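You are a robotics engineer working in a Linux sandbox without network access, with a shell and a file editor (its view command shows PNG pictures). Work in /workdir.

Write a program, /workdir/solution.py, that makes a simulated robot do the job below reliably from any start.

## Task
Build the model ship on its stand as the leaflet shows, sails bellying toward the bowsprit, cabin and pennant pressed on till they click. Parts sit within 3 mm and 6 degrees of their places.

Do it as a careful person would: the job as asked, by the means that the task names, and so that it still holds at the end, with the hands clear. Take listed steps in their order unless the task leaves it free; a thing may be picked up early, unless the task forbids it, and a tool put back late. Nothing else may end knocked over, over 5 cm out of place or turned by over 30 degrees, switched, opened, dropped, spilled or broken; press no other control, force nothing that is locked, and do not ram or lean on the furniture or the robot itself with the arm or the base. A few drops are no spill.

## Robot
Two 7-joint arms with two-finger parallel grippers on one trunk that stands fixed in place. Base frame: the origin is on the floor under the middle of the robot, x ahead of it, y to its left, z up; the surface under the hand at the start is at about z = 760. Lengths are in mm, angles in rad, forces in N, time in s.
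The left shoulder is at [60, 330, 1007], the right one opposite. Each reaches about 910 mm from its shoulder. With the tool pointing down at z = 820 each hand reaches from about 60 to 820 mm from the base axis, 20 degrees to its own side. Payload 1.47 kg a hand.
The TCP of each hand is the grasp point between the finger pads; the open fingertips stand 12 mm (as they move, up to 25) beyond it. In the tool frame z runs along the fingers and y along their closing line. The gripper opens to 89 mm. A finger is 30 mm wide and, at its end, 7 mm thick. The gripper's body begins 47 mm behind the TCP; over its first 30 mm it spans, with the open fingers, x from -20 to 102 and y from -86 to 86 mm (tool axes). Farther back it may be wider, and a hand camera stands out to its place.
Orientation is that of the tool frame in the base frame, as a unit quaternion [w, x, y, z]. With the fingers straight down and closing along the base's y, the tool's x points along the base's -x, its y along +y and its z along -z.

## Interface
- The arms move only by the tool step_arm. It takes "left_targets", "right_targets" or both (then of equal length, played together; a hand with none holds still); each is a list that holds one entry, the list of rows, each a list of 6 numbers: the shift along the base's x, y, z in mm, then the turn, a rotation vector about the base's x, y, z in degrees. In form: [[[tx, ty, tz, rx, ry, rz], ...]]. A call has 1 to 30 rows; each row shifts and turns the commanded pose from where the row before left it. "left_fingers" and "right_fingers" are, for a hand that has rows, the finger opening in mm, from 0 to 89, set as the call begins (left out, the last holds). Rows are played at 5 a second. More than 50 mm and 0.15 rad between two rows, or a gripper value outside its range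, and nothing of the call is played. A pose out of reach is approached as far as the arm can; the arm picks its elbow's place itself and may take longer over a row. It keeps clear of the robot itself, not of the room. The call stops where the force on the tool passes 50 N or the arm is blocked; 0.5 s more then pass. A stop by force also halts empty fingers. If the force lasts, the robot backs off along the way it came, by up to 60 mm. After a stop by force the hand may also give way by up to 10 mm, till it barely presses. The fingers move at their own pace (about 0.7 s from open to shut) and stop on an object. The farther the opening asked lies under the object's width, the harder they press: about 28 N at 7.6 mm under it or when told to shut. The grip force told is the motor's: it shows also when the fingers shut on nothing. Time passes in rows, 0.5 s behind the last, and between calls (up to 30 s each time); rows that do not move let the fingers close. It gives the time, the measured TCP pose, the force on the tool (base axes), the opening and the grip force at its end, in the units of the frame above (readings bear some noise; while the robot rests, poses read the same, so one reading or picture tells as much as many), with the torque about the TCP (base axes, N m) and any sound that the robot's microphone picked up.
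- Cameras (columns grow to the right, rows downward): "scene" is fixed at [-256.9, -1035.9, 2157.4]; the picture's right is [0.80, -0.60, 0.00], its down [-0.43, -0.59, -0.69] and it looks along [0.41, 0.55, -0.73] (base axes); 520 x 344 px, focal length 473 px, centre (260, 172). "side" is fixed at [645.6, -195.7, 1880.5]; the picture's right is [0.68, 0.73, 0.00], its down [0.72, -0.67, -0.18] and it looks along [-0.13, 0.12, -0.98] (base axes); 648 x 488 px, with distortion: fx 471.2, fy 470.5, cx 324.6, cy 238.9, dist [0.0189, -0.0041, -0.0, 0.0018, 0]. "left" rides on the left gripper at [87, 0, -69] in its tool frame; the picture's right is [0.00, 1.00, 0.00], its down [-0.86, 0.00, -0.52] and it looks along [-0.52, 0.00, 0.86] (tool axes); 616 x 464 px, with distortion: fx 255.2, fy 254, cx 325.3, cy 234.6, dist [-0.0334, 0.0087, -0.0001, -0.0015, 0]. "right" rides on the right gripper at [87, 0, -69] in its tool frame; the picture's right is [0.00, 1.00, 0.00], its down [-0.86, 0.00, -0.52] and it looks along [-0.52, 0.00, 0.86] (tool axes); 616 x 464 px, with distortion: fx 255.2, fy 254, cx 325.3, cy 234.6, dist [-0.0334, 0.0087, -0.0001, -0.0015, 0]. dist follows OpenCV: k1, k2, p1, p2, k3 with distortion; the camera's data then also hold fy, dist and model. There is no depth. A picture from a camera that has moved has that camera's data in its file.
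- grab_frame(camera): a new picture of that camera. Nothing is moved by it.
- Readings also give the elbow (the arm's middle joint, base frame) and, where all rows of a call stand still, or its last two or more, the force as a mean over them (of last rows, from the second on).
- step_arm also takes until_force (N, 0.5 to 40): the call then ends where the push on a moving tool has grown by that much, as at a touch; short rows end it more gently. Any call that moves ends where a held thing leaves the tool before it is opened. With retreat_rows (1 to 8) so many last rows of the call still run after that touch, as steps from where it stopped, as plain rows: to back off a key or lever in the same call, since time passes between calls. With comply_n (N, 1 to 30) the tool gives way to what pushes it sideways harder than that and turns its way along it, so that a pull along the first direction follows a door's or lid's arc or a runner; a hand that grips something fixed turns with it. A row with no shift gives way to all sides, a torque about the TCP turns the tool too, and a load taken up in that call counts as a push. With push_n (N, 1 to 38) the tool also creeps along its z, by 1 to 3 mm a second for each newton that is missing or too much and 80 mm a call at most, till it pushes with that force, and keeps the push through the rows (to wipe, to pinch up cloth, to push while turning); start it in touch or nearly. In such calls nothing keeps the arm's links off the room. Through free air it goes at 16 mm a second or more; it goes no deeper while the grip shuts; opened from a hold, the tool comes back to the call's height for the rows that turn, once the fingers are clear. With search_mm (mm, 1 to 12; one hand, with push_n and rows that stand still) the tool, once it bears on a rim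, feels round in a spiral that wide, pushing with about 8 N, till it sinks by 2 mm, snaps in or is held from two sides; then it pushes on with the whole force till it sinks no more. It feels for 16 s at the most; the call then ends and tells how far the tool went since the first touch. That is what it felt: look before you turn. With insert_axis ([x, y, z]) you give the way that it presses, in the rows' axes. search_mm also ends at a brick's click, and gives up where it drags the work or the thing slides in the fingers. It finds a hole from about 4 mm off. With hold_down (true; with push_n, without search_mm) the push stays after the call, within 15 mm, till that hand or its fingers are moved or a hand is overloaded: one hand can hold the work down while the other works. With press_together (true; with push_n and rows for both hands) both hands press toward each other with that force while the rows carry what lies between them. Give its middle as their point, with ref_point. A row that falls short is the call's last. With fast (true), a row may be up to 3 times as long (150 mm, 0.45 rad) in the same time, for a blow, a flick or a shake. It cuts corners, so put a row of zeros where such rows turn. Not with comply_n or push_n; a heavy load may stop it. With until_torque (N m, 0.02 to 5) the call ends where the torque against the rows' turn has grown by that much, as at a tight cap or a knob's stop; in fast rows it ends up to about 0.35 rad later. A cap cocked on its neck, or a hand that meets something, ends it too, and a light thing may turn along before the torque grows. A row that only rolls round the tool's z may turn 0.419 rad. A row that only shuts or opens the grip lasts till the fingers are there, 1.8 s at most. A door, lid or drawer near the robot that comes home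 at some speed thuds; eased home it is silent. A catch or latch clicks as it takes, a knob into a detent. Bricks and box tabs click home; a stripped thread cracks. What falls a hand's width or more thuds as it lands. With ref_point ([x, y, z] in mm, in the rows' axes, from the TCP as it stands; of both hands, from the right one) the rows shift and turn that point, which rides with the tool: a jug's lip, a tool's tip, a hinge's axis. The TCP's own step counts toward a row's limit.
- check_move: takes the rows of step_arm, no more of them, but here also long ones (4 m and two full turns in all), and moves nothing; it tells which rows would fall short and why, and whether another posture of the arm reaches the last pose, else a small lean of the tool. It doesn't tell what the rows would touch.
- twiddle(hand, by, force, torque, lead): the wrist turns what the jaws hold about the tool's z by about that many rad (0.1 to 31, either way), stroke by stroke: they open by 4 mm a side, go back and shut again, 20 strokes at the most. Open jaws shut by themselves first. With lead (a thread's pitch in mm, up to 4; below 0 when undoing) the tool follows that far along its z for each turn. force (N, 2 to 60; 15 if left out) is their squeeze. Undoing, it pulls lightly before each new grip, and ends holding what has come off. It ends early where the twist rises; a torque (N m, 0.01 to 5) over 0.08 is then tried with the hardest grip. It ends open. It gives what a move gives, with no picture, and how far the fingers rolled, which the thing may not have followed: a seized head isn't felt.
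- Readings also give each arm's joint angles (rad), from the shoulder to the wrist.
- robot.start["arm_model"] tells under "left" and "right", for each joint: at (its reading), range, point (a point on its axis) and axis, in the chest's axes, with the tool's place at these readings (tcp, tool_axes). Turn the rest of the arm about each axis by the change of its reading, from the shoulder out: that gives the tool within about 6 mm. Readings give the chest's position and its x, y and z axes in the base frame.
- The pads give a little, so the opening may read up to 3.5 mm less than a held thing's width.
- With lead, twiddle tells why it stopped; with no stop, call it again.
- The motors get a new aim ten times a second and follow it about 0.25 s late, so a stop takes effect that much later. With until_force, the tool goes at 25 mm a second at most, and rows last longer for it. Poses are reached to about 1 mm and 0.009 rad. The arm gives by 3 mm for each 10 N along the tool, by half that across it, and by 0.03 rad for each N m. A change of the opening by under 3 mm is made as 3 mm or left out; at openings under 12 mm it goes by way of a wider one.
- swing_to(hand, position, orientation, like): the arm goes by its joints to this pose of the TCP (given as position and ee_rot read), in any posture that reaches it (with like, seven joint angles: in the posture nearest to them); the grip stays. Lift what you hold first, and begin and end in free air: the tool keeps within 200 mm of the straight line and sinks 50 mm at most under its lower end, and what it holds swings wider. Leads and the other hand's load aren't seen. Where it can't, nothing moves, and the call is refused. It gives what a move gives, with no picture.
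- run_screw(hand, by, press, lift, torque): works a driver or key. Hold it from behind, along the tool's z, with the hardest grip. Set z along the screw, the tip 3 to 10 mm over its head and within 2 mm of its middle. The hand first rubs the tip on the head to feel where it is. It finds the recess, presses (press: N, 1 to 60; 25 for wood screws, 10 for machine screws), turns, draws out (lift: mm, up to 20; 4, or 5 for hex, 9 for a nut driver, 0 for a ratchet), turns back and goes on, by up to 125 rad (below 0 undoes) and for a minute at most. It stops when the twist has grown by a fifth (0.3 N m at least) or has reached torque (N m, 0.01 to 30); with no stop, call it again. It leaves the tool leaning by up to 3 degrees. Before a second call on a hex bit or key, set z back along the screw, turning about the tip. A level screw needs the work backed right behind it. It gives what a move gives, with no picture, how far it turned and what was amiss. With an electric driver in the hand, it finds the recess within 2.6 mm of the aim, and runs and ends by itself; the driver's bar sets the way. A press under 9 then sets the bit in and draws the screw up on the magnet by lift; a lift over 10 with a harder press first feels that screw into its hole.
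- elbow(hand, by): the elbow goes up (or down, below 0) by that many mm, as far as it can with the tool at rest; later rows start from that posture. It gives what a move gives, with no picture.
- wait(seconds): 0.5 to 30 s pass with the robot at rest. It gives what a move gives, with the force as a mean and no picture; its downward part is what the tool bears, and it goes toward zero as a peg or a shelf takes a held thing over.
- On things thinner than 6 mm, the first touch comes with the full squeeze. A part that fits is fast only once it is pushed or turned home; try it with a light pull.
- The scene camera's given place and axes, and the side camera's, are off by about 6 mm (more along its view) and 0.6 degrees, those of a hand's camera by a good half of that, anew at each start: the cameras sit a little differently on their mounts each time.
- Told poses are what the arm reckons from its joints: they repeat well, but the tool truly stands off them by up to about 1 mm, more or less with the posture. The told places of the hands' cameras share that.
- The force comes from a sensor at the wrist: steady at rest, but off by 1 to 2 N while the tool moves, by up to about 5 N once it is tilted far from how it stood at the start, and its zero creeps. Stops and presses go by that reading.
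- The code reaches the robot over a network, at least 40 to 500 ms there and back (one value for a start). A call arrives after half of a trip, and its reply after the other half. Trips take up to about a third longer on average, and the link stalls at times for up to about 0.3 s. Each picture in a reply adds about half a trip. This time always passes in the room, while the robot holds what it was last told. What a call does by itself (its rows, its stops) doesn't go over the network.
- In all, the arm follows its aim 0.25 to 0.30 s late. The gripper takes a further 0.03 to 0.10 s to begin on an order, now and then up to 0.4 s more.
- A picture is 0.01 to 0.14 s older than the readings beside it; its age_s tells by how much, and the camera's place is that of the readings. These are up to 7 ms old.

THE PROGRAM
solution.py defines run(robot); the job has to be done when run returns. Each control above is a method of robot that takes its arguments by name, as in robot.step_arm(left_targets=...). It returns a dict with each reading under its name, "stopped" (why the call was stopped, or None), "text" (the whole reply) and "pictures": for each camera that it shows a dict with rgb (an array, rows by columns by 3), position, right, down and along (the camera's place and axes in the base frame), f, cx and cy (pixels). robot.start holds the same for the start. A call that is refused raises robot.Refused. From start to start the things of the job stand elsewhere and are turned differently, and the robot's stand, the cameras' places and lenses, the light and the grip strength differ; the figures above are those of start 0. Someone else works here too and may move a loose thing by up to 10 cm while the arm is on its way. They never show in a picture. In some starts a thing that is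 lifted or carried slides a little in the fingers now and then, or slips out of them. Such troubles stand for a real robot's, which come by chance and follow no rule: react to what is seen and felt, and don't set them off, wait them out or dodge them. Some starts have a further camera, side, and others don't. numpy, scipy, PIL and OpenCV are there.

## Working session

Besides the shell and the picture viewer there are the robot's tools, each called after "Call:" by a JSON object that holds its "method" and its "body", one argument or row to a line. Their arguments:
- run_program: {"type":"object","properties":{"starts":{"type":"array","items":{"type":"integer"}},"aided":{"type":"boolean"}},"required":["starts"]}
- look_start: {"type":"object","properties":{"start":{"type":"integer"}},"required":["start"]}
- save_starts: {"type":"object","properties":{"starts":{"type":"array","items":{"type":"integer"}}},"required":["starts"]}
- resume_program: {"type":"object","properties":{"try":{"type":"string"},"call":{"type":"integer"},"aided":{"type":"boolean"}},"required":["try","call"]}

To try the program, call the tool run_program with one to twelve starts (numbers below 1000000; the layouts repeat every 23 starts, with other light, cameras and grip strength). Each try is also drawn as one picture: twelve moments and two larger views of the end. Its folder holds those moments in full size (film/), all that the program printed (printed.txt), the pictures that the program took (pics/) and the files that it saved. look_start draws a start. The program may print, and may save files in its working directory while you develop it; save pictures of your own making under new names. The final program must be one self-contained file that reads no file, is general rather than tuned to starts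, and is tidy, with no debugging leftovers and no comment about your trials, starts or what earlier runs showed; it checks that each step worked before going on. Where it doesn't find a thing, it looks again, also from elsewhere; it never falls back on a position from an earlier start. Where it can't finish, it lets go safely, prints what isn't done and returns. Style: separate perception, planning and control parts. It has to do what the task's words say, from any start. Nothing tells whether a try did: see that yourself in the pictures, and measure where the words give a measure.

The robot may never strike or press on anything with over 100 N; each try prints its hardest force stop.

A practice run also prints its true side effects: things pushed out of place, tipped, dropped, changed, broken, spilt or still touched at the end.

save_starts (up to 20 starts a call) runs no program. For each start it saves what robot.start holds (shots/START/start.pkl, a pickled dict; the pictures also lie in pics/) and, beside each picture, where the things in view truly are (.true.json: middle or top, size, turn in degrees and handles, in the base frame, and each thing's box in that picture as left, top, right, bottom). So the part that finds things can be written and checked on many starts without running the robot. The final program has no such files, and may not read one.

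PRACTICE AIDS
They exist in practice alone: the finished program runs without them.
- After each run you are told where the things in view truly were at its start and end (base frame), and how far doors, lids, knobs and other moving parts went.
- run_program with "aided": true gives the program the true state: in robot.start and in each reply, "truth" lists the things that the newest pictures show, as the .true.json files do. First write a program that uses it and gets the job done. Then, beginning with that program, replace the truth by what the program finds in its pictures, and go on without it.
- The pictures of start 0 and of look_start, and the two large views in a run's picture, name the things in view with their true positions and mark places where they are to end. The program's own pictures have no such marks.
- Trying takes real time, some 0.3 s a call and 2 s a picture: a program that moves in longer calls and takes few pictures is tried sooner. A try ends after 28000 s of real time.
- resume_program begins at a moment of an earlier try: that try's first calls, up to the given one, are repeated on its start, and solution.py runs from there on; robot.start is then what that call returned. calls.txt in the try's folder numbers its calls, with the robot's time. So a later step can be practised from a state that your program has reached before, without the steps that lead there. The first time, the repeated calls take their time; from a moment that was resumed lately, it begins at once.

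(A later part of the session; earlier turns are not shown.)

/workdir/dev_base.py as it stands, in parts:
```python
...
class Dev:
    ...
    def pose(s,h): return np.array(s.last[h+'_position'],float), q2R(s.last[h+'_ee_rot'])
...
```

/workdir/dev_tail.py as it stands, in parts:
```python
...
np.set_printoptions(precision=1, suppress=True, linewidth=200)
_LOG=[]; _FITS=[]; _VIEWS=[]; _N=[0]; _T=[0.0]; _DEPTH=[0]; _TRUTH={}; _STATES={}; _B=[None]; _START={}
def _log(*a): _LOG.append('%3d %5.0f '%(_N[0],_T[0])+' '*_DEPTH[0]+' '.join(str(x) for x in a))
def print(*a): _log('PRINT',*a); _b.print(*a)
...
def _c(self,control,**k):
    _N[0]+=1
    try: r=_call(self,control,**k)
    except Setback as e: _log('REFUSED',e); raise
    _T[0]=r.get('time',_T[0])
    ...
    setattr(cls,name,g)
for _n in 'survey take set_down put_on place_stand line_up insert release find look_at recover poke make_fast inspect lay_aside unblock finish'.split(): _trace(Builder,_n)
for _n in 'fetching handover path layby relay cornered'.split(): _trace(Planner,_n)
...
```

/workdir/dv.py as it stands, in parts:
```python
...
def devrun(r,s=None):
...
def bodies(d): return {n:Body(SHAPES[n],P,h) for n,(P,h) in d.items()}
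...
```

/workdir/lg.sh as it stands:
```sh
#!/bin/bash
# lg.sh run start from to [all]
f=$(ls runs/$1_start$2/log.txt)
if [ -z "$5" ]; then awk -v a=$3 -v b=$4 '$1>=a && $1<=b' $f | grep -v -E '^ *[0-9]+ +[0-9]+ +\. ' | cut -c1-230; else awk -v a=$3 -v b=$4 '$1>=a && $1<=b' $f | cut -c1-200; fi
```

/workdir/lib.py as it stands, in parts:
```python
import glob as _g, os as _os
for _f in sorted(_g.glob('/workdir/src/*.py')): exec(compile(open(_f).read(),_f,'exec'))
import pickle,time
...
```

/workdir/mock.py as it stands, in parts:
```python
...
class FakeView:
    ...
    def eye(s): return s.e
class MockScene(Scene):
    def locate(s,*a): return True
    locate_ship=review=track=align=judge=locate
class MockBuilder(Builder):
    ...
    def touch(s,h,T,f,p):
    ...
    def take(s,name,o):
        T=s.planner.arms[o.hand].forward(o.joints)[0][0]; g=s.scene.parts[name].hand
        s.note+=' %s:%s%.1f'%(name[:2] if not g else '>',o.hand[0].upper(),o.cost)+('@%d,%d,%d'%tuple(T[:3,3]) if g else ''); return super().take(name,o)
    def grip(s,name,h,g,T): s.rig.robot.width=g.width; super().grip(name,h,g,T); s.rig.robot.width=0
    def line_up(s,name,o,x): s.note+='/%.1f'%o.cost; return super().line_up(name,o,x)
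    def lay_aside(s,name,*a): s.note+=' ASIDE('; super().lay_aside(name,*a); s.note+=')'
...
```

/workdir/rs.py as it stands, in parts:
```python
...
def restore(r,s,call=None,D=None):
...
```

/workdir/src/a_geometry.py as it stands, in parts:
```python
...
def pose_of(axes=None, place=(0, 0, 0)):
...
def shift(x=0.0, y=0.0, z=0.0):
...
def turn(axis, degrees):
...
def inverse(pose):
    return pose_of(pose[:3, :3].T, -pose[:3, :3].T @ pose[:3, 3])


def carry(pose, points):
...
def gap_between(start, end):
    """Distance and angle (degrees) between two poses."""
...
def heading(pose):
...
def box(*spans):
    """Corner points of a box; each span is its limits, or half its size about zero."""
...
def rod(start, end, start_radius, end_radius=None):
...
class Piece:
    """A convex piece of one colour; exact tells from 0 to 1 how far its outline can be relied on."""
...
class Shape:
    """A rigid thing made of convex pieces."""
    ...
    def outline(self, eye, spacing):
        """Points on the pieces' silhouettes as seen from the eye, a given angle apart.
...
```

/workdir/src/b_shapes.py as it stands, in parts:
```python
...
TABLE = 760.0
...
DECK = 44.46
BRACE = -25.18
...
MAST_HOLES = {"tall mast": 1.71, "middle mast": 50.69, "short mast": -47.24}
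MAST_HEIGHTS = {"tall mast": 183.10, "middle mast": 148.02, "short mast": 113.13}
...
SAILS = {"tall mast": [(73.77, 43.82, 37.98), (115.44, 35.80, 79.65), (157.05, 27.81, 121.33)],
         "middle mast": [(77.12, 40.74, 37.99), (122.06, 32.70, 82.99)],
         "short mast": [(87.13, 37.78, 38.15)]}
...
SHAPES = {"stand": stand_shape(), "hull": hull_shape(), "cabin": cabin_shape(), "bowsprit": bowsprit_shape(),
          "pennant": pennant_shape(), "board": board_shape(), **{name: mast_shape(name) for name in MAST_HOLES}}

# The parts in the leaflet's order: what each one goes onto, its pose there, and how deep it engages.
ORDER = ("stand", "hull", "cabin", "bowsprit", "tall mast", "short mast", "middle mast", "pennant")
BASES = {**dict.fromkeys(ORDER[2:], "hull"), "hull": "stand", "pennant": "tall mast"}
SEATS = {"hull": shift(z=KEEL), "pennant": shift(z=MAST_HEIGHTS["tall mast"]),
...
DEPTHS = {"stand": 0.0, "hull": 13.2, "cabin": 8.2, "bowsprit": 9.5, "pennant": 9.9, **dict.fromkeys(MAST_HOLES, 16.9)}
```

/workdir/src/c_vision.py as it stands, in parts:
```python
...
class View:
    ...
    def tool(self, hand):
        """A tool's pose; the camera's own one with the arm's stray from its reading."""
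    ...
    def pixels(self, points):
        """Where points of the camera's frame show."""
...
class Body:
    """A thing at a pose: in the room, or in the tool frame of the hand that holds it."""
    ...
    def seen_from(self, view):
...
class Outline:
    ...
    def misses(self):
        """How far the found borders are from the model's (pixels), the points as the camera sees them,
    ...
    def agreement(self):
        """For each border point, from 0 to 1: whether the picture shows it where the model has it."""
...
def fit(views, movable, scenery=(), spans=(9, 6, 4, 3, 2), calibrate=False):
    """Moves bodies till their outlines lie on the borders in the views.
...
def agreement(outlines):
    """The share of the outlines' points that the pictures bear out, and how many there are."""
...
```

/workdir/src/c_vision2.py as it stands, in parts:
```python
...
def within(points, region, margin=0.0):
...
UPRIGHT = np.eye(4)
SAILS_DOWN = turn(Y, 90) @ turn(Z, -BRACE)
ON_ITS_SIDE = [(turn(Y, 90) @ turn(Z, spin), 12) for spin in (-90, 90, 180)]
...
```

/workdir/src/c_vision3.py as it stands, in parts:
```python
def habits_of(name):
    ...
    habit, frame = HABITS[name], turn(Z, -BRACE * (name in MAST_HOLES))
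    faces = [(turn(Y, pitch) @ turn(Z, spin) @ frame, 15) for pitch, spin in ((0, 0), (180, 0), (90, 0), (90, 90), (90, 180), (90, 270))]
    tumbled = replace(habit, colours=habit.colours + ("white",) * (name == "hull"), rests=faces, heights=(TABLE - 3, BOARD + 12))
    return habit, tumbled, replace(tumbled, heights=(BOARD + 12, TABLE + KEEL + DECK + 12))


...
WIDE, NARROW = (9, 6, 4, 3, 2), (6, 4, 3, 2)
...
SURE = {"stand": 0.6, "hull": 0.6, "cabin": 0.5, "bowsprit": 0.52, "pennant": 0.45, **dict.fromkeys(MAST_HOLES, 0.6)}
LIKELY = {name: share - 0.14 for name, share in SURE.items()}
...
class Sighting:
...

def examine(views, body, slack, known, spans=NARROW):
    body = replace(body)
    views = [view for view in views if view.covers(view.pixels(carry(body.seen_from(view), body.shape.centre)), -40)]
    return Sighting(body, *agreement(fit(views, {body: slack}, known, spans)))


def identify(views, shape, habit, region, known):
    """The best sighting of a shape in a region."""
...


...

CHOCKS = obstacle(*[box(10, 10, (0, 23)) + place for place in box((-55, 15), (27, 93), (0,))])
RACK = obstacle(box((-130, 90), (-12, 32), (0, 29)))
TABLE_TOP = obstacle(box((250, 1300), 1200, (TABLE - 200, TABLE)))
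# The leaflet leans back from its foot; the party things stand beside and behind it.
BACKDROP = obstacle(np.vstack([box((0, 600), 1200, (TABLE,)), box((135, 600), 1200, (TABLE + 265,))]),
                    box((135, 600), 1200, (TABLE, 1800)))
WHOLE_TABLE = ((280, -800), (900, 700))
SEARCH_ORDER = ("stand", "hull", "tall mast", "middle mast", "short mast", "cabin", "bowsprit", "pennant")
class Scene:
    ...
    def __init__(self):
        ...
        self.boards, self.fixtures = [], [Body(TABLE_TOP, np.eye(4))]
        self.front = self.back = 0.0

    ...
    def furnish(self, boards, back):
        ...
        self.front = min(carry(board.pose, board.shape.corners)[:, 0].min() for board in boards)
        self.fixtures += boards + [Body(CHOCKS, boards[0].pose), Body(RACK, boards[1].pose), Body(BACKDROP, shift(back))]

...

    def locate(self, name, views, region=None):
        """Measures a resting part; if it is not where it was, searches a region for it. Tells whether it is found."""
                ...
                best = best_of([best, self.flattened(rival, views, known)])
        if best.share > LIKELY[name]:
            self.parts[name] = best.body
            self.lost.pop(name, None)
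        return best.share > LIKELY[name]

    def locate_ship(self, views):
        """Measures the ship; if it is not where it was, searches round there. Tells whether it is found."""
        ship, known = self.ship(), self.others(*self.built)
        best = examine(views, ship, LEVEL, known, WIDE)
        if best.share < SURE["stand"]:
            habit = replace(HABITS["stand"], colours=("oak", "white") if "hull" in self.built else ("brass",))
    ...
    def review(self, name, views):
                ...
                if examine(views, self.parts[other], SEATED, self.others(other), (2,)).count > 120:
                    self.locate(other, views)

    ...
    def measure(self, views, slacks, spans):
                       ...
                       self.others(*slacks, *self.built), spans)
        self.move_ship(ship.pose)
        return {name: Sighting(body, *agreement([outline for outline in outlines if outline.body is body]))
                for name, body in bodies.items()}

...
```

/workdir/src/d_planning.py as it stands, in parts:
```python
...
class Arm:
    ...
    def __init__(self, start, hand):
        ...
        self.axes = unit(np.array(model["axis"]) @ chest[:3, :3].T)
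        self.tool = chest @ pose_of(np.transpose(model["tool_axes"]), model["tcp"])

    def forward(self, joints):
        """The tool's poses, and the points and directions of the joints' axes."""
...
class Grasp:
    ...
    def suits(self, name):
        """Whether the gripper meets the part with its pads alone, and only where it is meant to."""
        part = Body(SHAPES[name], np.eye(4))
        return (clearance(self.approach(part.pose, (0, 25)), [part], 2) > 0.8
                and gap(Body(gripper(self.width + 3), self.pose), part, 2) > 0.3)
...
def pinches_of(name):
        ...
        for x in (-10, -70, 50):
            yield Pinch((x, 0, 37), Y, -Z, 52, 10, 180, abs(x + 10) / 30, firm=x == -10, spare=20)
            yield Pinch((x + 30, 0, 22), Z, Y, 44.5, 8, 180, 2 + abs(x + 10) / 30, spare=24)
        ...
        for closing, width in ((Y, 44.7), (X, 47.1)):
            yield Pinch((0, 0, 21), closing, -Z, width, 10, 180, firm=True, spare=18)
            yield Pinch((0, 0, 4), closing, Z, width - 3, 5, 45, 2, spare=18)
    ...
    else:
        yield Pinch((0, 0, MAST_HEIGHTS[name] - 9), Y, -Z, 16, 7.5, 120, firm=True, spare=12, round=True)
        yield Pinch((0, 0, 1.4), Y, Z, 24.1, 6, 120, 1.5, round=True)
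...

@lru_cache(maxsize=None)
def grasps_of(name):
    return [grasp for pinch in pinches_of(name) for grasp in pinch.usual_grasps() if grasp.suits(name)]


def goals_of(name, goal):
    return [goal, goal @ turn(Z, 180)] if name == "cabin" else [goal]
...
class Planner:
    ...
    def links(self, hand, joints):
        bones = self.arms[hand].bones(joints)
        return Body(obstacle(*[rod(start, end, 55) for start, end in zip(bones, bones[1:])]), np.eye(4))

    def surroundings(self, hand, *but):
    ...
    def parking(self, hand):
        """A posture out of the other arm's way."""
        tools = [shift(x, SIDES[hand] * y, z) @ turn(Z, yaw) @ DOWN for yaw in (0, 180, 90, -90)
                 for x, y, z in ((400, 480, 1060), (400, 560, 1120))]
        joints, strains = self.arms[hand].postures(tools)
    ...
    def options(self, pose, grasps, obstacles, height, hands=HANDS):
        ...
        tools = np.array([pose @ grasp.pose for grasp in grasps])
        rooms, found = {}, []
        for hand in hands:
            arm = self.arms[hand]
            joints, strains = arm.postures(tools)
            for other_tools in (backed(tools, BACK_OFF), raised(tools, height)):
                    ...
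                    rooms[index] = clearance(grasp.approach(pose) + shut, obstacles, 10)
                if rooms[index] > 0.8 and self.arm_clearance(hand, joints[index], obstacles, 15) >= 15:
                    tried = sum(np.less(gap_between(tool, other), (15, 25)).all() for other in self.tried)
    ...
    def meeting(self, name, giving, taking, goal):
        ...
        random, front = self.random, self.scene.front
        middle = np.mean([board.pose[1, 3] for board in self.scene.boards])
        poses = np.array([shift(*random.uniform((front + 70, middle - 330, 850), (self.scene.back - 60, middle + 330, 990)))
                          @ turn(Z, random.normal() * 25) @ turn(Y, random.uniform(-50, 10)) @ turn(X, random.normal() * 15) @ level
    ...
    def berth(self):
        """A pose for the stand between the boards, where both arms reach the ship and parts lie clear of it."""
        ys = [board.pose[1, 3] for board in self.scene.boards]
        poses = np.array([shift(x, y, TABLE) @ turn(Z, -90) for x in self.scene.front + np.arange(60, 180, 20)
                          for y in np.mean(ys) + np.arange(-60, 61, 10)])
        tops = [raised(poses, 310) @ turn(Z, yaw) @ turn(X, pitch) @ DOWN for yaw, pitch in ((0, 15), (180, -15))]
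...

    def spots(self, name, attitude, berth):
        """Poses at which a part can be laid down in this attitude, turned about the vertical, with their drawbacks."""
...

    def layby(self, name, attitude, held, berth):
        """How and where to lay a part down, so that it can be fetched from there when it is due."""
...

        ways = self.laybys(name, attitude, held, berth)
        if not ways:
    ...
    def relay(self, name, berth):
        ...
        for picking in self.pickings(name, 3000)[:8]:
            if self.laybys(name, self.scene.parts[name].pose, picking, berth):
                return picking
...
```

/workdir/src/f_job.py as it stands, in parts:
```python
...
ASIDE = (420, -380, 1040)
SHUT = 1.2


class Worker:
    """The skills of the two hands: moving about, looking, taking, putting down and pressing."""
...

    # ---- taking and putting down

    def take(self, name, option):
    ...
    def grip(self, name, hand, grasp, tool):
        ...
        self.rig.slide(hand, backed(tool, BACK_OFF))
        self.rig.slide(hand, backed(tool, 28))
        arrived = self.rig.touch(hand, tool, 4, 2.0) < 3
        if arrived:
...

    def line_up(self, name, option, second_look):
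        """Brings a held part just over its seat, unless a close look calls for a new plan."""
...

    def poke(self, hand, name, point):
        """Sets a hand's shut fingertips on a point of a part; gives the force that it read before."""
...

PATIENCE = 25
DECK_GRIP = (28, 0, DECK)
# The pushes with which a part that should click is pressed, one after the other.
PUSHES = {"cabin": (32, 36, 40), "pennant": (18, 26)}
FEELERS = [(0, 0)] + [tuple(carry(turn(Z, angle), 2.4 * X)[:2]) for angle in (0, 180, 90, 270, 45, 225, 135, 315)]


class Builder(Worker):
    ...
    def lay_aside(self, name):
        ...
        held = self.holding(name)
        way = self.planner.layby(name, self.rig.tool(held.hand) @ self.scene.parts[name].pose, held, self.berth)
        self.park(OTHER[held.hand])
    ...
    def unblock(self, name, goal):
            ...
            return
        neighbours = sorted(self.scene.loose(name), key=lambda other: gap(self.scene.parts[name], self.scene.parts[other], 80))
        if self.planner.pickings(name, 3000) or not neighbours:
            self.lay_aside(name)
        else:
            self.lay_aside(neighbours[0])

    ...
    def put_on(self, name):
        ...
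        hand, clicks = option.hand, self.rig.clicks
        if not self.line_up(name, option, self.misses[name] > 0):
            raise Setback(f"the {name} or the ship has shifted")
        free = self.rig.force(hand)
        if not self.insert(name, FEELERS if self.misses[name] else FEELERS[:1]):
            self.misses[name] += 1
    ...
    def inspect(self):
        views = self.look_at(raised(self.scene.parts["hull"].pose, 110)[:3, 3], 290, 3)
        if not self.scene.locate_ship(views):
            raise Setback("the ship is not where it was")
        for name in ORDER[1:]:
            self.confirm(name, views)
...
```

View /workdir/v/a.png

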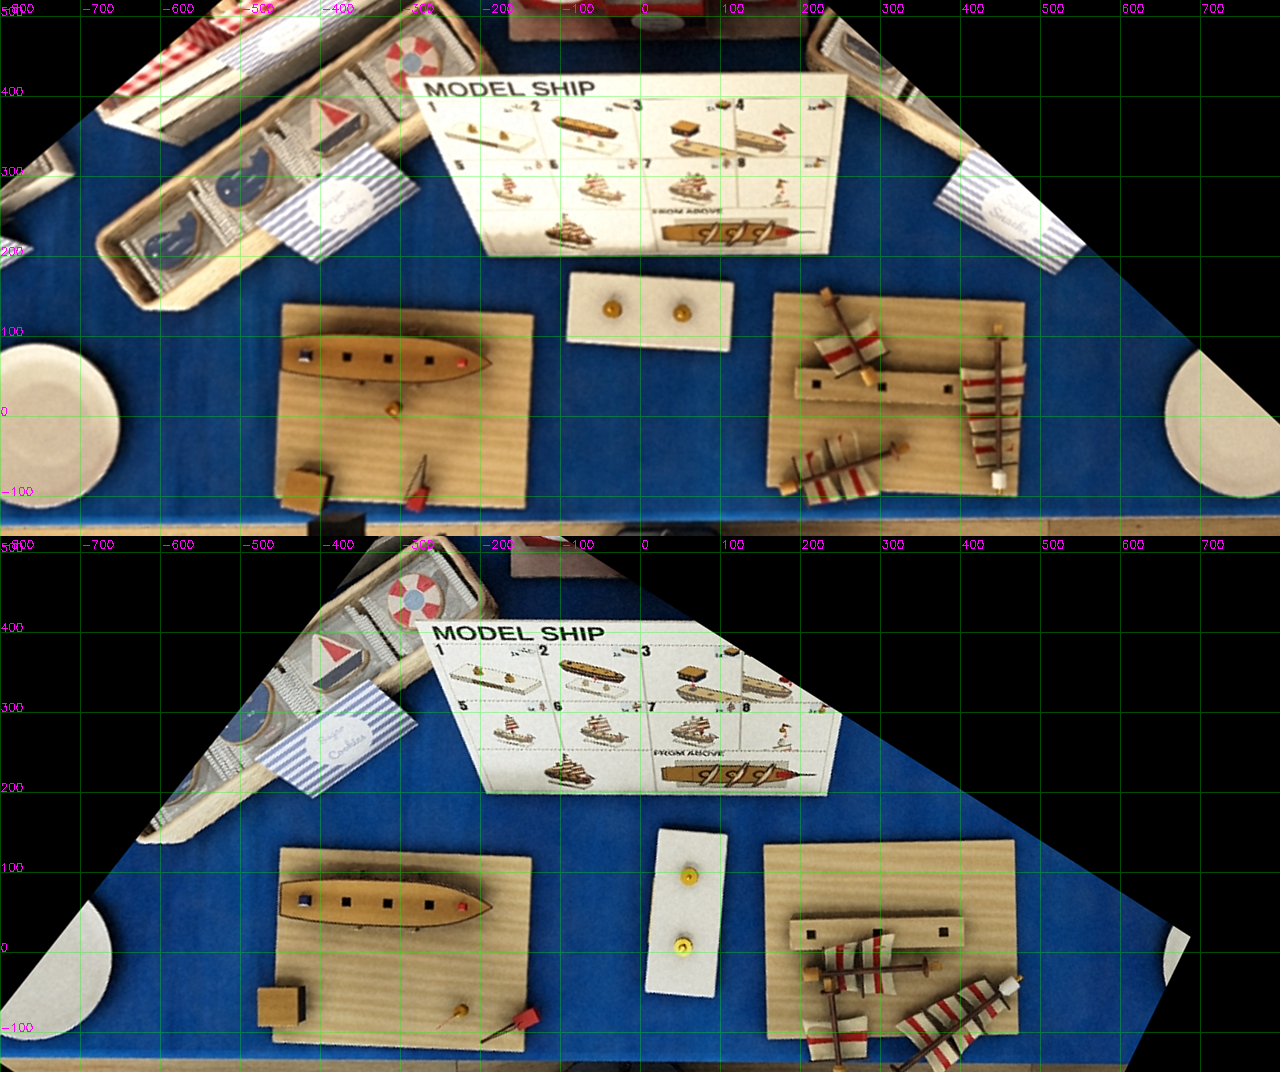

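```bash
cd /workdir && cat > t20.py <<'EOF'
from rs import *
b,D=restore('014',2,402); a=b.planner.arms['left']; q=b.rig.joints('left'); print(q,a.low,a.high,a.strain(q)[0]); print(a.bones(q).round(), b.rig.tool('left').round(2)); print(b.planner.arms['right'].bones(b.rig.joints('right')).round()); print(D['start']['arm_model']['left']['point'])
for s in (1,):
    D=devrun('014',s); last=None
    for c,T in D['truth'].items():
        t=T.get('ship stand')
        if t and 60<c<110: print(c,t['centre'],end='; ')
EOF
export OMP_NUM_THREADS=1 OPENBLAS_NUM_THREADS=1; python3 t20.py; sed -n '400,403p' runs/014_start2/calls.txt | cut -c1-300; ./lg.sh 014 2 25 250 | grep -E 'track|TAKE' | cut -c1-140;  ./lg.sh 014 3 25 250 | grep -E 'bowsprit' | cut -c1-160
```

```text
state 402 put_on
[ 1.52  1.07 -0.29  1.13 -0.98  1.1   2.16] [-2.93 -1.9  -2.93  0.55 -2.93 -1.54 -2.93] [2.93 1.94 2.93 2.6  2.93 2.99 2.93] 0.49413025
[[  60.  330. 1007.]
 [  73.   73. 1147.]
 [  89.   50. 1103.]
 [ 182. -264.  975.]
 [ 259. -325.  901.]] [[   0.44    0.16    0.88  392.5 ]
 [   0.18   -0.98    0.08 -312.1 ]
 [   0.88    0.12   -0.46  831.8 ]
 [   0.      0.      0.      1.  ]]
[[  60. -330. 1007.]
 [   3. -304. 1293.]
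 [  46. -332. 1305.]
 [ 337. -519. 1367.]
 [ 401. -559. 1270.]]
[[60.0, 330.0, 0.0], [60.0, 330.0, 0.0], [11.2, 362.1, 287.1], [51.5, 330.1, 297.5], [326.3, 112.4, 317.3], [326.3, 112.4, 317.3], [386.1, 65.5, 220.4]]
61 [651.0, -104.0, 784.0]; 62 [651.0, -104.0, 784.0]; 63 [651.0, -104.0, 784.0]; 64 [651.0, -104.0, 784.0]; 65 [651.0, -104.0, 784.0]; 66 [651.0, -104.0, 784.0]; 67 [651.0, -104.0, 784.0]; 68 [651.0, -104.0, 784.0]; 69 [651.0, -104.0, 784.0]; 70 [651.0, -104.0, 784.0]; 71 [651.0, -104.0, 784.0]; 72 [651.0, -104.0, 784.0]; 73 [651.0, -104.0, 784.0]; 74 [651.0, -104.0, 784.0]; 75 [651.0, -104.0, 784.0]; 76 [651.0, -104.0, 784.0]; 77 [651.0, -104.0, 784.0]; 78 [651.0, -104.0, 784.0]; 79 [651.0, -104.0, 784.0]; 80 [651.0, -104.0, 784.0]; 81 [651.0, -104.0, 784.0]; 82 [651.0, -104.0, 784.0]; 83 [647.0, -117.0, 784.0]; 84 [632.0, -161.0, 784.0]; 85 [632.0, -161.0, 784.0]; 86 [632.0, -161.0, 784.0]; 87 [632.0, -161.0, 784.0]; 88 [632.0, -161.0, 784.0]; 89 [632.0, -161.0, 784.0]; 90 [632.0, -161.0, 784.0]; 91 [632.0, -161.0, 784.0]; 92 [632.0, -161.0, 784.0]; 93 [632.0, -161.0, 784.0]; 94 [632.0, -161.0, 784.0]; 95 [632.0, -161.0, 784.0]; 96 [632.0, -161.0, 784.0]; 97 [632.0, -161.0, 784.0]; 98 [632.0, -161.0, 784.0]; 99 [632.0, -161.0, 784.0]; 100 [632.0, -161.0, 784.0]; 101 [632.0, -161.0, 784.0]; 102 [632.0, -161.0, 784.0]; 103 [632.0, -161.0, 784.0]; 104 [632.0, -161.0, 784.0]; 105 [632.0, -161.0, 784.0]; 106 [632.0, -161.0, 784.0]; 107 [632.0, -161.0, 784.0]; 108 [632.0, -161.0, 784.0]; 109 [632.0, -161.0, 784.0]; 400 702.4 s step_arm
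401 703.5 s step_arm
402 705.3 s wait
403 709.2 s step_arm
 28    71  TAKE stand <right w84 at[ 0.  0. 18.] z[ 0.  0. -1.] y[0. 1. 0.] c0.5>
 48   102   FIT10 track v[11]  q0 0.75 best 0.75/340 n1 stand [-0.6  0.2  0.4 -0.6  0.1  0. ] 
 51   106   FIT11 track v[12]  q0 0.76 best 0.76/341 n1 stand [-0.   0.1  0.   0.3  0.  -0. ] 
 66   134  TAKE hull <left w52 at[-10.   0.  49.] z[ 0.  0. -1.] y[-0. -1. -0.] c0.0>
 86   162   FIT15 track v[19]  q0 0.78 best 0.78/367 n1 hull [-0.3 -0.4 -0.1  0.4 -0.1  0.1] 
 96   174   FIT16 track v[22]  q0 0.75 best 0.75/367 n1 hull [ 0.  0.  0. -0.  0. -0.] 
114   202  TAKE cabin <left w45 at[ 0.  0. 34.] z[ 0.  0. -1.] y[-0. -1. -0.] c0.7>
135   238   FIT23 track v[30]  q0 0.86 best 0.86/162 n1 cabin [ 0.1  0.2 -0.2  0.4  0.2  0.1] 
146   252   FIT24 track v[33]  q0 0.81 best 0.81/137 n1 cabin [-0.4  0.2  0.4 -0.6 -0.1 -0.3] 
204   347  TAKE bowsprit <right w18 at[ 1.  0. 28.] z[ 0.  0. -1.] y[0. 1. 0.] c0.7>
226   379   FIT33 track v[44]  q0 0.62 best 0.62/87 n1 bowsprit [-0.3  0.6 -0.1 -0.5  0.1  0.1] 
239   400   FIT34 track v[47]  q0 0.67 best 0.67/84 n1 bowsprit [ 0.5  0.   2.   0.3  3.9 -0.1] 
 25    33  FIT6 locate v[0,1,2,3,4,5,6,7] True q0 0.29 best 0.54/130 n5 bowsprit ('[403. 199. 769.] h15', 0) 
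 41    86   FIT9 locate v[8,9,10] True q0 0.77 best 0.78/229 n2 bowsprit [0.  0.1 0.3 0.  0.  0.2] 
 80   144   FIT15 locate v[16,17,18] True q0 0.35 best 0.46/86 n27 bowsprit [  3.4  38.8  31.  101.5  28.5  41.4] 3s
207   332 PUT_ON bowsprit
207   332  fetching bowsprit 4s
207   332  TAKE bowsprit <left w4 at[54.  0.  4.] z[-0.9  0.   0.5] y[-0. -1. -0.] c6.5>
219   355   FIT33 locate v[41,42,43] True q0 0.21 best 0.51/387 n23 bowsprit [  -4.   -37.5  -30.  -101.7  -28.   -41.8] 4s
221   363  TAKE bowsprit <right w18 at[ 1.  0. 28.] z[ 0.  0. -1.] y[-0. -1. -0.] c0.8>
236   386   FIT35 locate v[44,45,46] True q0 0.61 best 0.61/385 n2 bowsprit [ 1.7 -0.9 -0.2  0.  -0.  -0. ] 
244   398   FIT37 track v[47]  q0 0.68 best 0.68/181 n1 bowsprit [ 0.3 -0.6 -0.4  0.7  0.2  0.2] 
244   398  LINE_UP bowsprit <right w18 at[ 1.  0. 28.] z[-0. -0. -1.] y[-0. -1.  0.] c0.9> False
```

```bash
cd /workdir && cat > ed.py <<'EOF'
def sub(f,a,b,n=1):
    f='/workdir/src/'+f if '/' not in f else f
    s=open(f).read(); assert s.count(a)>=1,(f,a); assert n==0 or s.count(a)==1,('many',f,a); open(f,'w').write(s.replace(a,b))
def cut(f,a,b,new):
    "replace from a up to (not including) b"
    f='/workdir/src/'+f; s=open(f).read(); i=s.index(a); j=s.index(b,i+1); open(f,'w').write(s[:i]+new+s[j:])
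A,B,C1,C2,C3,P,E,J='a_geometry.py b_shapes.py c_vision.py c_vision2.py c_vision3.py d_planning.py e_control.py f_job.py'.split()
EOF
python3 - <<'EOF'
from ed import *
sub(A,'''    return pose_of(pose[:3, :3].T, -pose[:3, :3].T @ pose[:3, 3])''','''    return np.linalg.inv(pose)''')
cut(C3,'def examine(','def identify(','''def examine(views, body, slack, known, spans=NARROW):
    body = replace(body)
    views = [view for view in views if view.covers(view.pixels(carry(body.seen_from(view), body.shape.corners)), 10).any()]
    return Sighting(body, *agreement(fit(views, {body: slack}, known, spans)))


''')
cut(C3,'# The leaflet leans back','WHOLE_TABLE','''# About the middle of the leaflet's foot: the leaflet, and on either side the cards, baskets, crates and plates.
BACKDROP = obstacle(np.vstack([box((0, 300), 225, (0,)), box((135, 300), 225, (265,))]),
                    box((255, 600), 700, (0, 700)),
                    *[extruded(outline, side, height) for side, nudge in ((1, 0), (-1, 55)) for outline, height in (
                        ([(-80, 610 + nudge), (-25, 420 + nudge), (75, 280 + nudge), (185, 215), (300, 215), (300, 900), (-80, 900)], 105),
                        ([(90, 620), (255, 320), (255, 1200), (20, 1200), (20, 740)], 500),
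                        ([(-320, 640), (-80, 640), (-80, 1100), (-320, 1100)], 30))])
''')
sub(C3,'''CHOCKS = ''','''def extruded(outline, side, height):
    return np.array([(x, side * y, z) for x, y in outline for z in (0, height)], float)


CHOCKS = ''')
sub(C3,'''        self.fixtures += boards + [Body(CHOCKS, boards[0].pose), Body(RACK, boards[1].pose), Body(BACKDROP, shift(back))]''',
'''        self.centre = np.mean([board.pose[1, 3] for board in boards])
        self.fixtures += boards + [Body(CHOCKS, boards[0].pose), Body(RACK, boards[1].pose),
                                   Body(BACKDROP, shift(back, self.centre - 8, TABLE))]''')
sub(C3,'self.front = self.back = 0.0','self.front = self.back = self.centre = 0.0')
sub(C3,'''    def locate(self, name, views, region=None):''','''    def locate(self, name, views, region=None, needed=LIKELY):''')
sub(C3,'''        if best.share > LIKELY[name]:
            self.parts[name] = best.body
            self.lost.pop(name, None)
        return best.share > LIKELY[name]''','''        if best.share > needed[name]:
            self.parts[name] = best.body
            self.lost.pop(name, None)
        return best.share > needed[name]''')
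sub(C3,'self.locate(other, views)','self.locate(other, views, needed=SURE)')
sub(C3,'''        ship, known = self.ship(), self.others(*self.built)
''','''        ship, known = self.ship(), self.others(*self.built)
        ship.pose = shift(*ship.pose[:2, 3], TABLE) @ turn(Z, heading(ship.pose))
''')
sub(C3,'''        self.move_ship(ship.pose)
        return {name: Sighting(body, *agreement([outline for outline in outlines if outline.body is body]))
                for name, body in bodies.items()}''','''        sightings = {name: Sighting(body, *agreement([outline for outline in outlines if outline.body is body]))
                     for name, body in {**bodies, "ship": ship}.items()}
        if sightings.pop("ship").share > LIKELY["stand"]:
            self.move_ship(ship.pose)
        return sightings''')
# grasps
sub(P,'''        part = Body(SHAPES[name], np.eye(4))
''','''        part = Body(SOLIDS[name], np.eye(4))
''')
sub(B,'''

# The parts in the leaflet's order''','''# To the fingers, a sail fills the whole plane of its yard.
SOLIDS = {name: Shape(shape.pieces + [Piece("sail", "cream", carry(turn(Z, BRACE), box((4.1, 7), half + 2, (foot, top))))
                                      for top, half, foot in SAILS.get(name, ())]) for name, shape in SHAPES.items()}

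# The parts in the leaflet's order''')
sub(P,'yield Pinch((x, 0, 37), Y, -Z, 52, 10, 180,','yield Pinch((x, 0, 37), Y, -Z, 52, 16, 180,')
sub(P,'closing, -Z, width, 10, 180,','closing, -Z, width, 13, 180,')
cut(P,'''        yield Pinch((0, 0, MAST_HEIGHTS[name] - 9)''','''

@lru_cache(maxsize=None)
def grasps_of''','''        for depth, pitch, cost in ((10, 15, 0), (7.5, 120, 0.2)):
            yield Pinch((0, 0, MAST_HEIGHTS[name] - 9), Y, -Z, 16, depth, pitch, cost, firm=True, spare=12, round=True)
        for way in [carry(turn(Z, BRACE + roll), X) for roll in range(0, 360, 15)]:
            yield Pinch((0, 0, 20.5), np.cross(Z, way), way, 7.6, 9, 0, spare=22)
        for closing in (X, Y):
            yield Pinch((0, 0, -10), closing, Z, 10.1, 8, 120, 2)
        yield Pinch((0, 0, 1.4), Y, Z, 24.1, 6, 120, 3, round=True)
        for yard, _, _ in SAILS[name][:2]:
            yield Pinch((0, 0, yard - 21), carry(turn(Z, BRACE), Y), carry(turn(Z, BRACE), X), 7.2, 3, 0, 3.5)
''')
sub(P,'''        bones = self.arms[hand].bones(joints)
        return Body(obstacle(*[rod(start, end, 55) for start, end in zip(bones, bones[1:])]), np.eye(4))''','''        bones = self.arms[hand].bones(joints)
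        column = rod(bones[0] - 400 * Z, bones[0] + 70 * Z, 95)
        return Body(obstacle(column, *[rod(start, end, 55) for start, end in zip(bones, bones[1:])]), np.eye(4))''')
sub(P,'''        rooms, found = {}, []
        for hand in hands:
            arm = self.arms[hand]
''','''        rooms, found = {}, []
        for hand in hands:
            arm, parked = self.arms[hand], self.links(OTHER[hand], self.arms[OTHER[hand]].parked)
''')
sub(P,'self.arm_clearance(hand, joints[index], obstacles, 15) >= 15:','self.arm_clearance(hand, joints[index], obstacles + [parked], 20) >= 20:')
sub(P,'''        self.tool = chest @ pose_of(np.transpose(model["tool_axes"]), model["tcp"])
''','''        self.tool = chest @ pose_of(np.transpose(model["tool_axes"]), model["tcp"])
        self.parked = self.postures(shift(400, SIDES[hand] * 560, 1120) @ DOWN)[0][0]
''')
sub(P,'''        tools = [shift(x, SIDES[hand] * y, z) @ turn(Z, yaw) @ DOWN for yaw in (0, 180, 90, -90)
                 for x, y, z in ((400, 480, 1060), (400, 560, 1120))]''','''        x = self.scene.front + 110 if self.scene.load(hand) else 400
        tools = [shift(x, SIDES[hand] * y, z) @ turn(Z, yaw) @ DOWN for yaw in (0, 180, 90, -90)
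                 for y, z in ((480, 1060), (560, 1120))]''')
sub(P,'''        middle = np.mean([board.pose[1, 3] for board in self.scene.boards])
''','''        middle = self.scene.centre
''')
sub(P,'''        ys = [board.pose[1, 3] for board in self.scene.boards]
        poses = np.array([shift(x, y, TABLE) @ turn(Z, -90) for x in self.scene.front + np.arange(60, 180, 20)
                          for y in np.mean(ys) + np.arange(-60, 61, 10)])''','''        poses = np.array([shift(x, y, TABLE) @ turn(Z, -90) for x in self.scene.front + np.arange(60, 180, 20)
                          for y in self.scene.centre + np.arange(-60, 61, 10)])''')
cut(P,'    def spots(self','    def layby(self','''    def laybys(self, name, held, berth):
        """The easiest ways for a hand to lay a part down as it has it: their costs, options and poses."""
        shape, scene, random, ways = SHAPES[name], self.scene, self.random, []
        room = Body(SHIP_ROOM, berth)
        obstacles = scene.fixtures[3:] + scene.resting(name) + [room] * (name != "stand")
        region = (scene.front + 5, scene.centre - 550), (scene.back, scene.centre + 520)
        for attitude, drawback in layings_of(name):
            if not self.from_above(raised(attitude, 2 * TABLE), [held.grasp]):
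                continue
            poses = np.array([shift(*random.uniform(*region)) @ turn(Z, random.uniform(-180, 180)) @ attitude for _ in range(600)])
            points = shape.corners @ poses[:, :3, :3].transpose(0, 2, 1) + poses[:, None, :3, 3]
            grounds = scene.ground(points)
            poses[:, 2, 3] += grounds.max(1) - points[..., 2].min(1)
            strains = self.arms[held.hand].postures(poses @ held.grasp.pose)[1]
            costs = drawback + 2 * (np.ptp(grounds, axis=1) > 0) - np.minimum(points[..., 0].min(1) - scene.front, 50) / 25
            for index in np.flatnonzero((strains < 2) & within(points, region).all(1))[:50]:
                body = Body(shape, poses[index])
                if (near := clearance([body], obstacles, 40)) > 5:
                    cost = costs[index] - near / 20 - clearance([body], obstacles[-1:], 100) / 50
                    ways += [(cost + option.cost, option, body.pose)
                             for option in self.options(body.pose, [held.grasp], self.obstacles(name), HOVER, [held.hand])]
        return sorted(ways, key=lambda way: way[0])[:6]

''')
sub(P,'def layby(self, name, attitude, held, berth):','def layby(self, name, held, berth):')
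sub(P,'ways = self.laybys(name, attitude, held, berth)','ways = self.laybys(name, held, berth)')
sub(P,'if self.laybys(name, self.scene.parts[name].pose, picking, berth):','if self.laybys(name, picking, berth):')
sub(P,'''def goals_of(name, goal):''','''def layings_of(name):
    """The attitudes in which a part can be laid down, with their drawbacks."""
    if name in MAST_HOLES:
        return [(turn(Y, pitch) @ turn(Z, spin - BRACE), abs(pitch - 90) / 5 + spin / 90) for pitch in (90, 68) for spin in (0, 180)]
    tumbled = [face for face in FACES[1:] if np.ptp(carry(face, SHAPES[name].corners)[:, 2]) < 62]
    return [(UPRIGHT, 0)] + [(face, 3) for face in tumbled]


def goals_of(name, goal):''')
sub(C3,'''    faces = [(turn(Y, pitch) @ turn(Z, spin) @ frame, 15) for pitch, spin in ((0, 0), (180, 0), (90, 0), (90, 90), (90, 180), (90, 270))]
''','''    faces = [(face @ frame, 15) for face in FACES]
''')
sub(C2,'''SAILS_DOWN = ''','''FACES = [UPRIGHT, turn(Y, 180)] + [turn(Y, 90) @ turn(Z, spin) for spin in (0, 90, 180, 270)]
SAILS_DOWN = ''')
sub(J,'''way = self.planner.layby(name, self.rig.tool(held.hand) @ self.scene.parts[name].pose, held, self.berth)''','way = self.planner.layby(name, held, self.berth)')
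sub(J,'''        self.rig.slide(hand, backed(tool, 28))
        arrived = self.rig.touch(hand, tool, 4, 2.0) < 3''','''        arrived = self.rig.touch(hand, tool, 4, 2.5) < 3''')
cut(J,'    def line_up(self','    def poke(self','''    def line_up(self, name, option):
        """Brings a held part just over its seat, unless a close look calls for a new plan."""
        hand, depth = option.hand, DEPTHS[name]
        for last in (False, True):
            planned = self.over_seat(name, depth + HOVER)
            self.go_to(hand, planned, option.joints)
            views = self.glances(hand, 55 if name == "hull" else 35)
            self.scene.track(name, views[-1:])
            if self.scene.locate_ship(views) or last:
                break
            self.park(hand)
            self.find_ship()
            self.park(OTHER[hand])
        self.scene.align(name, views)
        if np.greater(gap_between(planned, self.over_seat(name, depth + HOVER)), (12, 10)).any():
            return False
        self.rig.slide(hand, self.over_seat(name, depth + 8))
        self.scene.align(name, views[:-1] + [self.rig.view(hand)])
        return True

    def insert(self, name):
        """Lowers a held part onto its seat, feeling round for it if need be; tells whether it went in.

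        A camera tells least along its line of sight. So if the part meets the rim higher or lower
        than expected, the aim is moved along that line.
        """
        hand, depth, aim = self.scene.parts[name].hand, DEPTHS[name], self.over_seat(name, 0)
        sight = (self.scene.seat(name) - raised(aim, depth) @ self.rig.cameras[hand].seat)[:3, 3]
        for index, offset in enumerate(FEELERS):
            seated = shift(*offset) @ aim
            self.rig.slide(hand, raised(seated, depth + 5))
            for force in (4, 7):
                self.rig.touch(hand, raised(seated, -6), force, 0.8)
                height = self.rig.tool(hand)[2, 3] - seated[2, 3]
                if abs(height) < (2.5 if force < 7 else 0.5 * depth):
                    return True
            self.rig.slide(hand, raised(seated, max(height, depth) + 5), 8)
            if not index:
                aim = shift(*np.clip(sight / sight[2] * (height - depth), -3, 3)) @ aim
        self.rig.slide(hand, self.over_seat(name, depth + HOVER), 10)
        return False

''')
sub(J,'''    # ---- taking and putting down
''','''    def find_ship(self):
        """Looks at the ship from several sides; gives the views."""
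        ship = self.scene.ship()
        views = self.look_at(carry(ship.pose, ship.shape.centre), 290, 3)
        if not self.scene.locate_ship(views):
            raise Setback("the ship is not where it was")
        return views

    # ---- taking and putting down
''')
cut(J,'''        views = self.look_at(raised(self.scene.parts["hull"]''','''        for name in ORDER[1:]:''','''        views = self.find_ship()
''')
sub(J,'''FEELERS = [(0, 0)] + [tuple(carry(turn(Z, angle), 2.4 * X)[:2]) for angle in (0, 180, 90, 270, 45, 225, 135, 315)]
''','')
sub(J,'''SHUT = 1.2
''','''SHUT = 1.2
DECK_GRIP = (28, 0, DECK)
FEELERS = 2.2 * np.array([(0, 0), (0, 0), (0, 1), (0, -1), (1, 0), (-1, 0), (1, 1), (-1, -1), (1, -1), (-1, 1)])
''')
sub(J,'''PATIENCE = 25
DECK_GRIP = (28, 0, DECK)
''','''PATIENCE = 25
''')
sub(J,'self.line_up(name, option, self.misses[name] > 0)','self.line_up(name, option)')
sub(J,'self.insert(name, FEELERS if self.misses[name] else FEELERS[:1])','self.insert(name)')
sub(J,'''        neighbours = sorted(self.scene.loose(name), key=lambda other: gap(self.scene.parts[name], self.scene.parts[other], 80))
        if self.planner.pickings(name, 3000) or not neighbours:
            self.lay_aside(name)
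        else:
            self.lay_aside(neighbours[0])''','''        gaps = {other: gap(self.scene.parts[name], self.scene.parts[other], 80) for other in self.scene.loose(name)}
        if self.planner.pickings(name, 3000) or min(gaps.values(), default=80) >= 80:
            self.lay_aside(name)
        else:
            self.lay_aside(min(gaps, key=gaps.get))''')
s=open('dev_tail.py').read()
s=s.replace("    _N[0]+=1\n","    _N[0]+=1\n    if _N[0]>_CAP: raise SystemExit('call cap')\n").replace("_LOG=[];","_CAP=950; PATIENCE=6\n_LOG=[];").replace('look_at recover','look_at find_ship recover')
open('dev_tail.py','w').write(s)
s=open('mock.py').read().replace("def line_up(s,name,o,x): s.note+='/%.1f'%o.cost; return super().line_up(name,o,x)","def line_up(s,name,o): s.note+='/%.1f'%o.cost; return super().line_up(name,o)").replace("def locate(s,*a)","def locate(s,*a,**k)").replace("'%s:%s%.1f'","'%s:%s%.1f'").replace("o.hand[0].upper(),o.cost)+","o.hand[0].upper(),o.cost)+('w%d'%o.grasp.width if 'mast' in name and not g else '')+")
open('mock.py','w').write(s)
EOF
export OMP_NUM_THREADS=1 OPENBLAS_NUM_THREADS=1; ./build.sh dev_tail.py; python3 - <<'EOF'
from lib import *
for n in ORDER: g=grasps_of(n); print(n,len(g),Counter(round(x.width) for x in g))
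EOF
timeout 500 python3 mock.py 0 1 2 3
```

```text
2437 solution.py
stand 12 Counter({84: 12})
hull 180 Counter({52: 104, 44: 76})
cabin 288 Counter({26: 104, 45: 66, 47: 66, 42: 26, 44: 26})
bowsprit 150 Counter({18: 66, 4: 52, 16: 32})
tall mast 667 Counter({16: 296, 24: 283, 8: 48, 10: 36, 7: 4})
short mast 670 Counter({24: 294, 16: 290, 8: 48, 10: 36, 7: 2})
middle mast 668 Counter({16: 293, 24: 287, 8: 48, 10: 36, 7: 4})
pennant 452 Counter({15: 414, 3: 38})
0 [582. -59.] st:R0.7 hu:L0.2/0.1 ca:L1.3/0.2 bo:R1.0/0.8 ta:R0.1w7 >:L0.2@509,-277,914/0.2 sh:R1.3w7 >:L0.2@539,-303,911/0.2 mi:R0.7w7 >:L0.6@587,-291,921/0.6 pe:R2.8/2.7 [OK] 289 calls 92s
1 [578. -79.] ASIDE( pe:R4.1) st:R0.7 hu:L0.1/0.1 ca:L0.1/0.2 bo:L1.6/1.6 ta:L2.7w16 ta:L2.7w16 ta:L2.7w16 ta:L2.7w16 ta:L2.7w16 ta:L2.7w16 ta:L2.7w16 ta:L2.7w16 ta:L2.7w16 ta:L2.7w16 [Setback: the tall mast could not be brought.['bring']] ta:L2.7w16 ta:L2.7w16 ta:L2.7w16 ta:L2.7w16 ta:L2.7w16 ta:L2.7w16 ta:L2.7w16 ta:L2.7w16 ta:L2.7w16 ta:L2.7w16 [Setback: the tall mast could not be brought.['bring']] ta:L2.7w16 ta:L2.7w16 ta:L2.7w16 ta:L2.7w16 ta:L2.7w16 ta:L2.7w16 ta:L2.7w16 ta:L2.7w16 ta:L2.7w16 ta:L2.7w16 [Setback: the tall mast could not be brought.['bring']] [Not done: the tall mast is not fitted; the short mast is not] 358 calls 116s
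2 [577. -99.] st:R0.6 hu:L0.1/0.1 ca:L0.8/0.2 bo:R0.9/0.8 ta:R1.5w7 >:L0.2@504,-339,909/0.2 sh:R1.3w7 >:L0.2@537,-351,914/0.2 mi:R1.7w7 >:L0.8@541,-307,935/0.8 pe:R1.2/1.0 [OK] 292 calls 111s
3 [499.  59.] st:L0.7 hu:L0.1/0.0 ca:L2.1/0.8 bo:R1.0/0.9 ta:L3.7w7 >:R0.1@444,-271,896/0.1 sh:R1.3w7 >:L0.2@505,-148,924/0.2 mi:L1.8w7 >:R0.1@476,-374,963/0.1 pe:L1.7/1.0 [OK] 295 calls 131s
```

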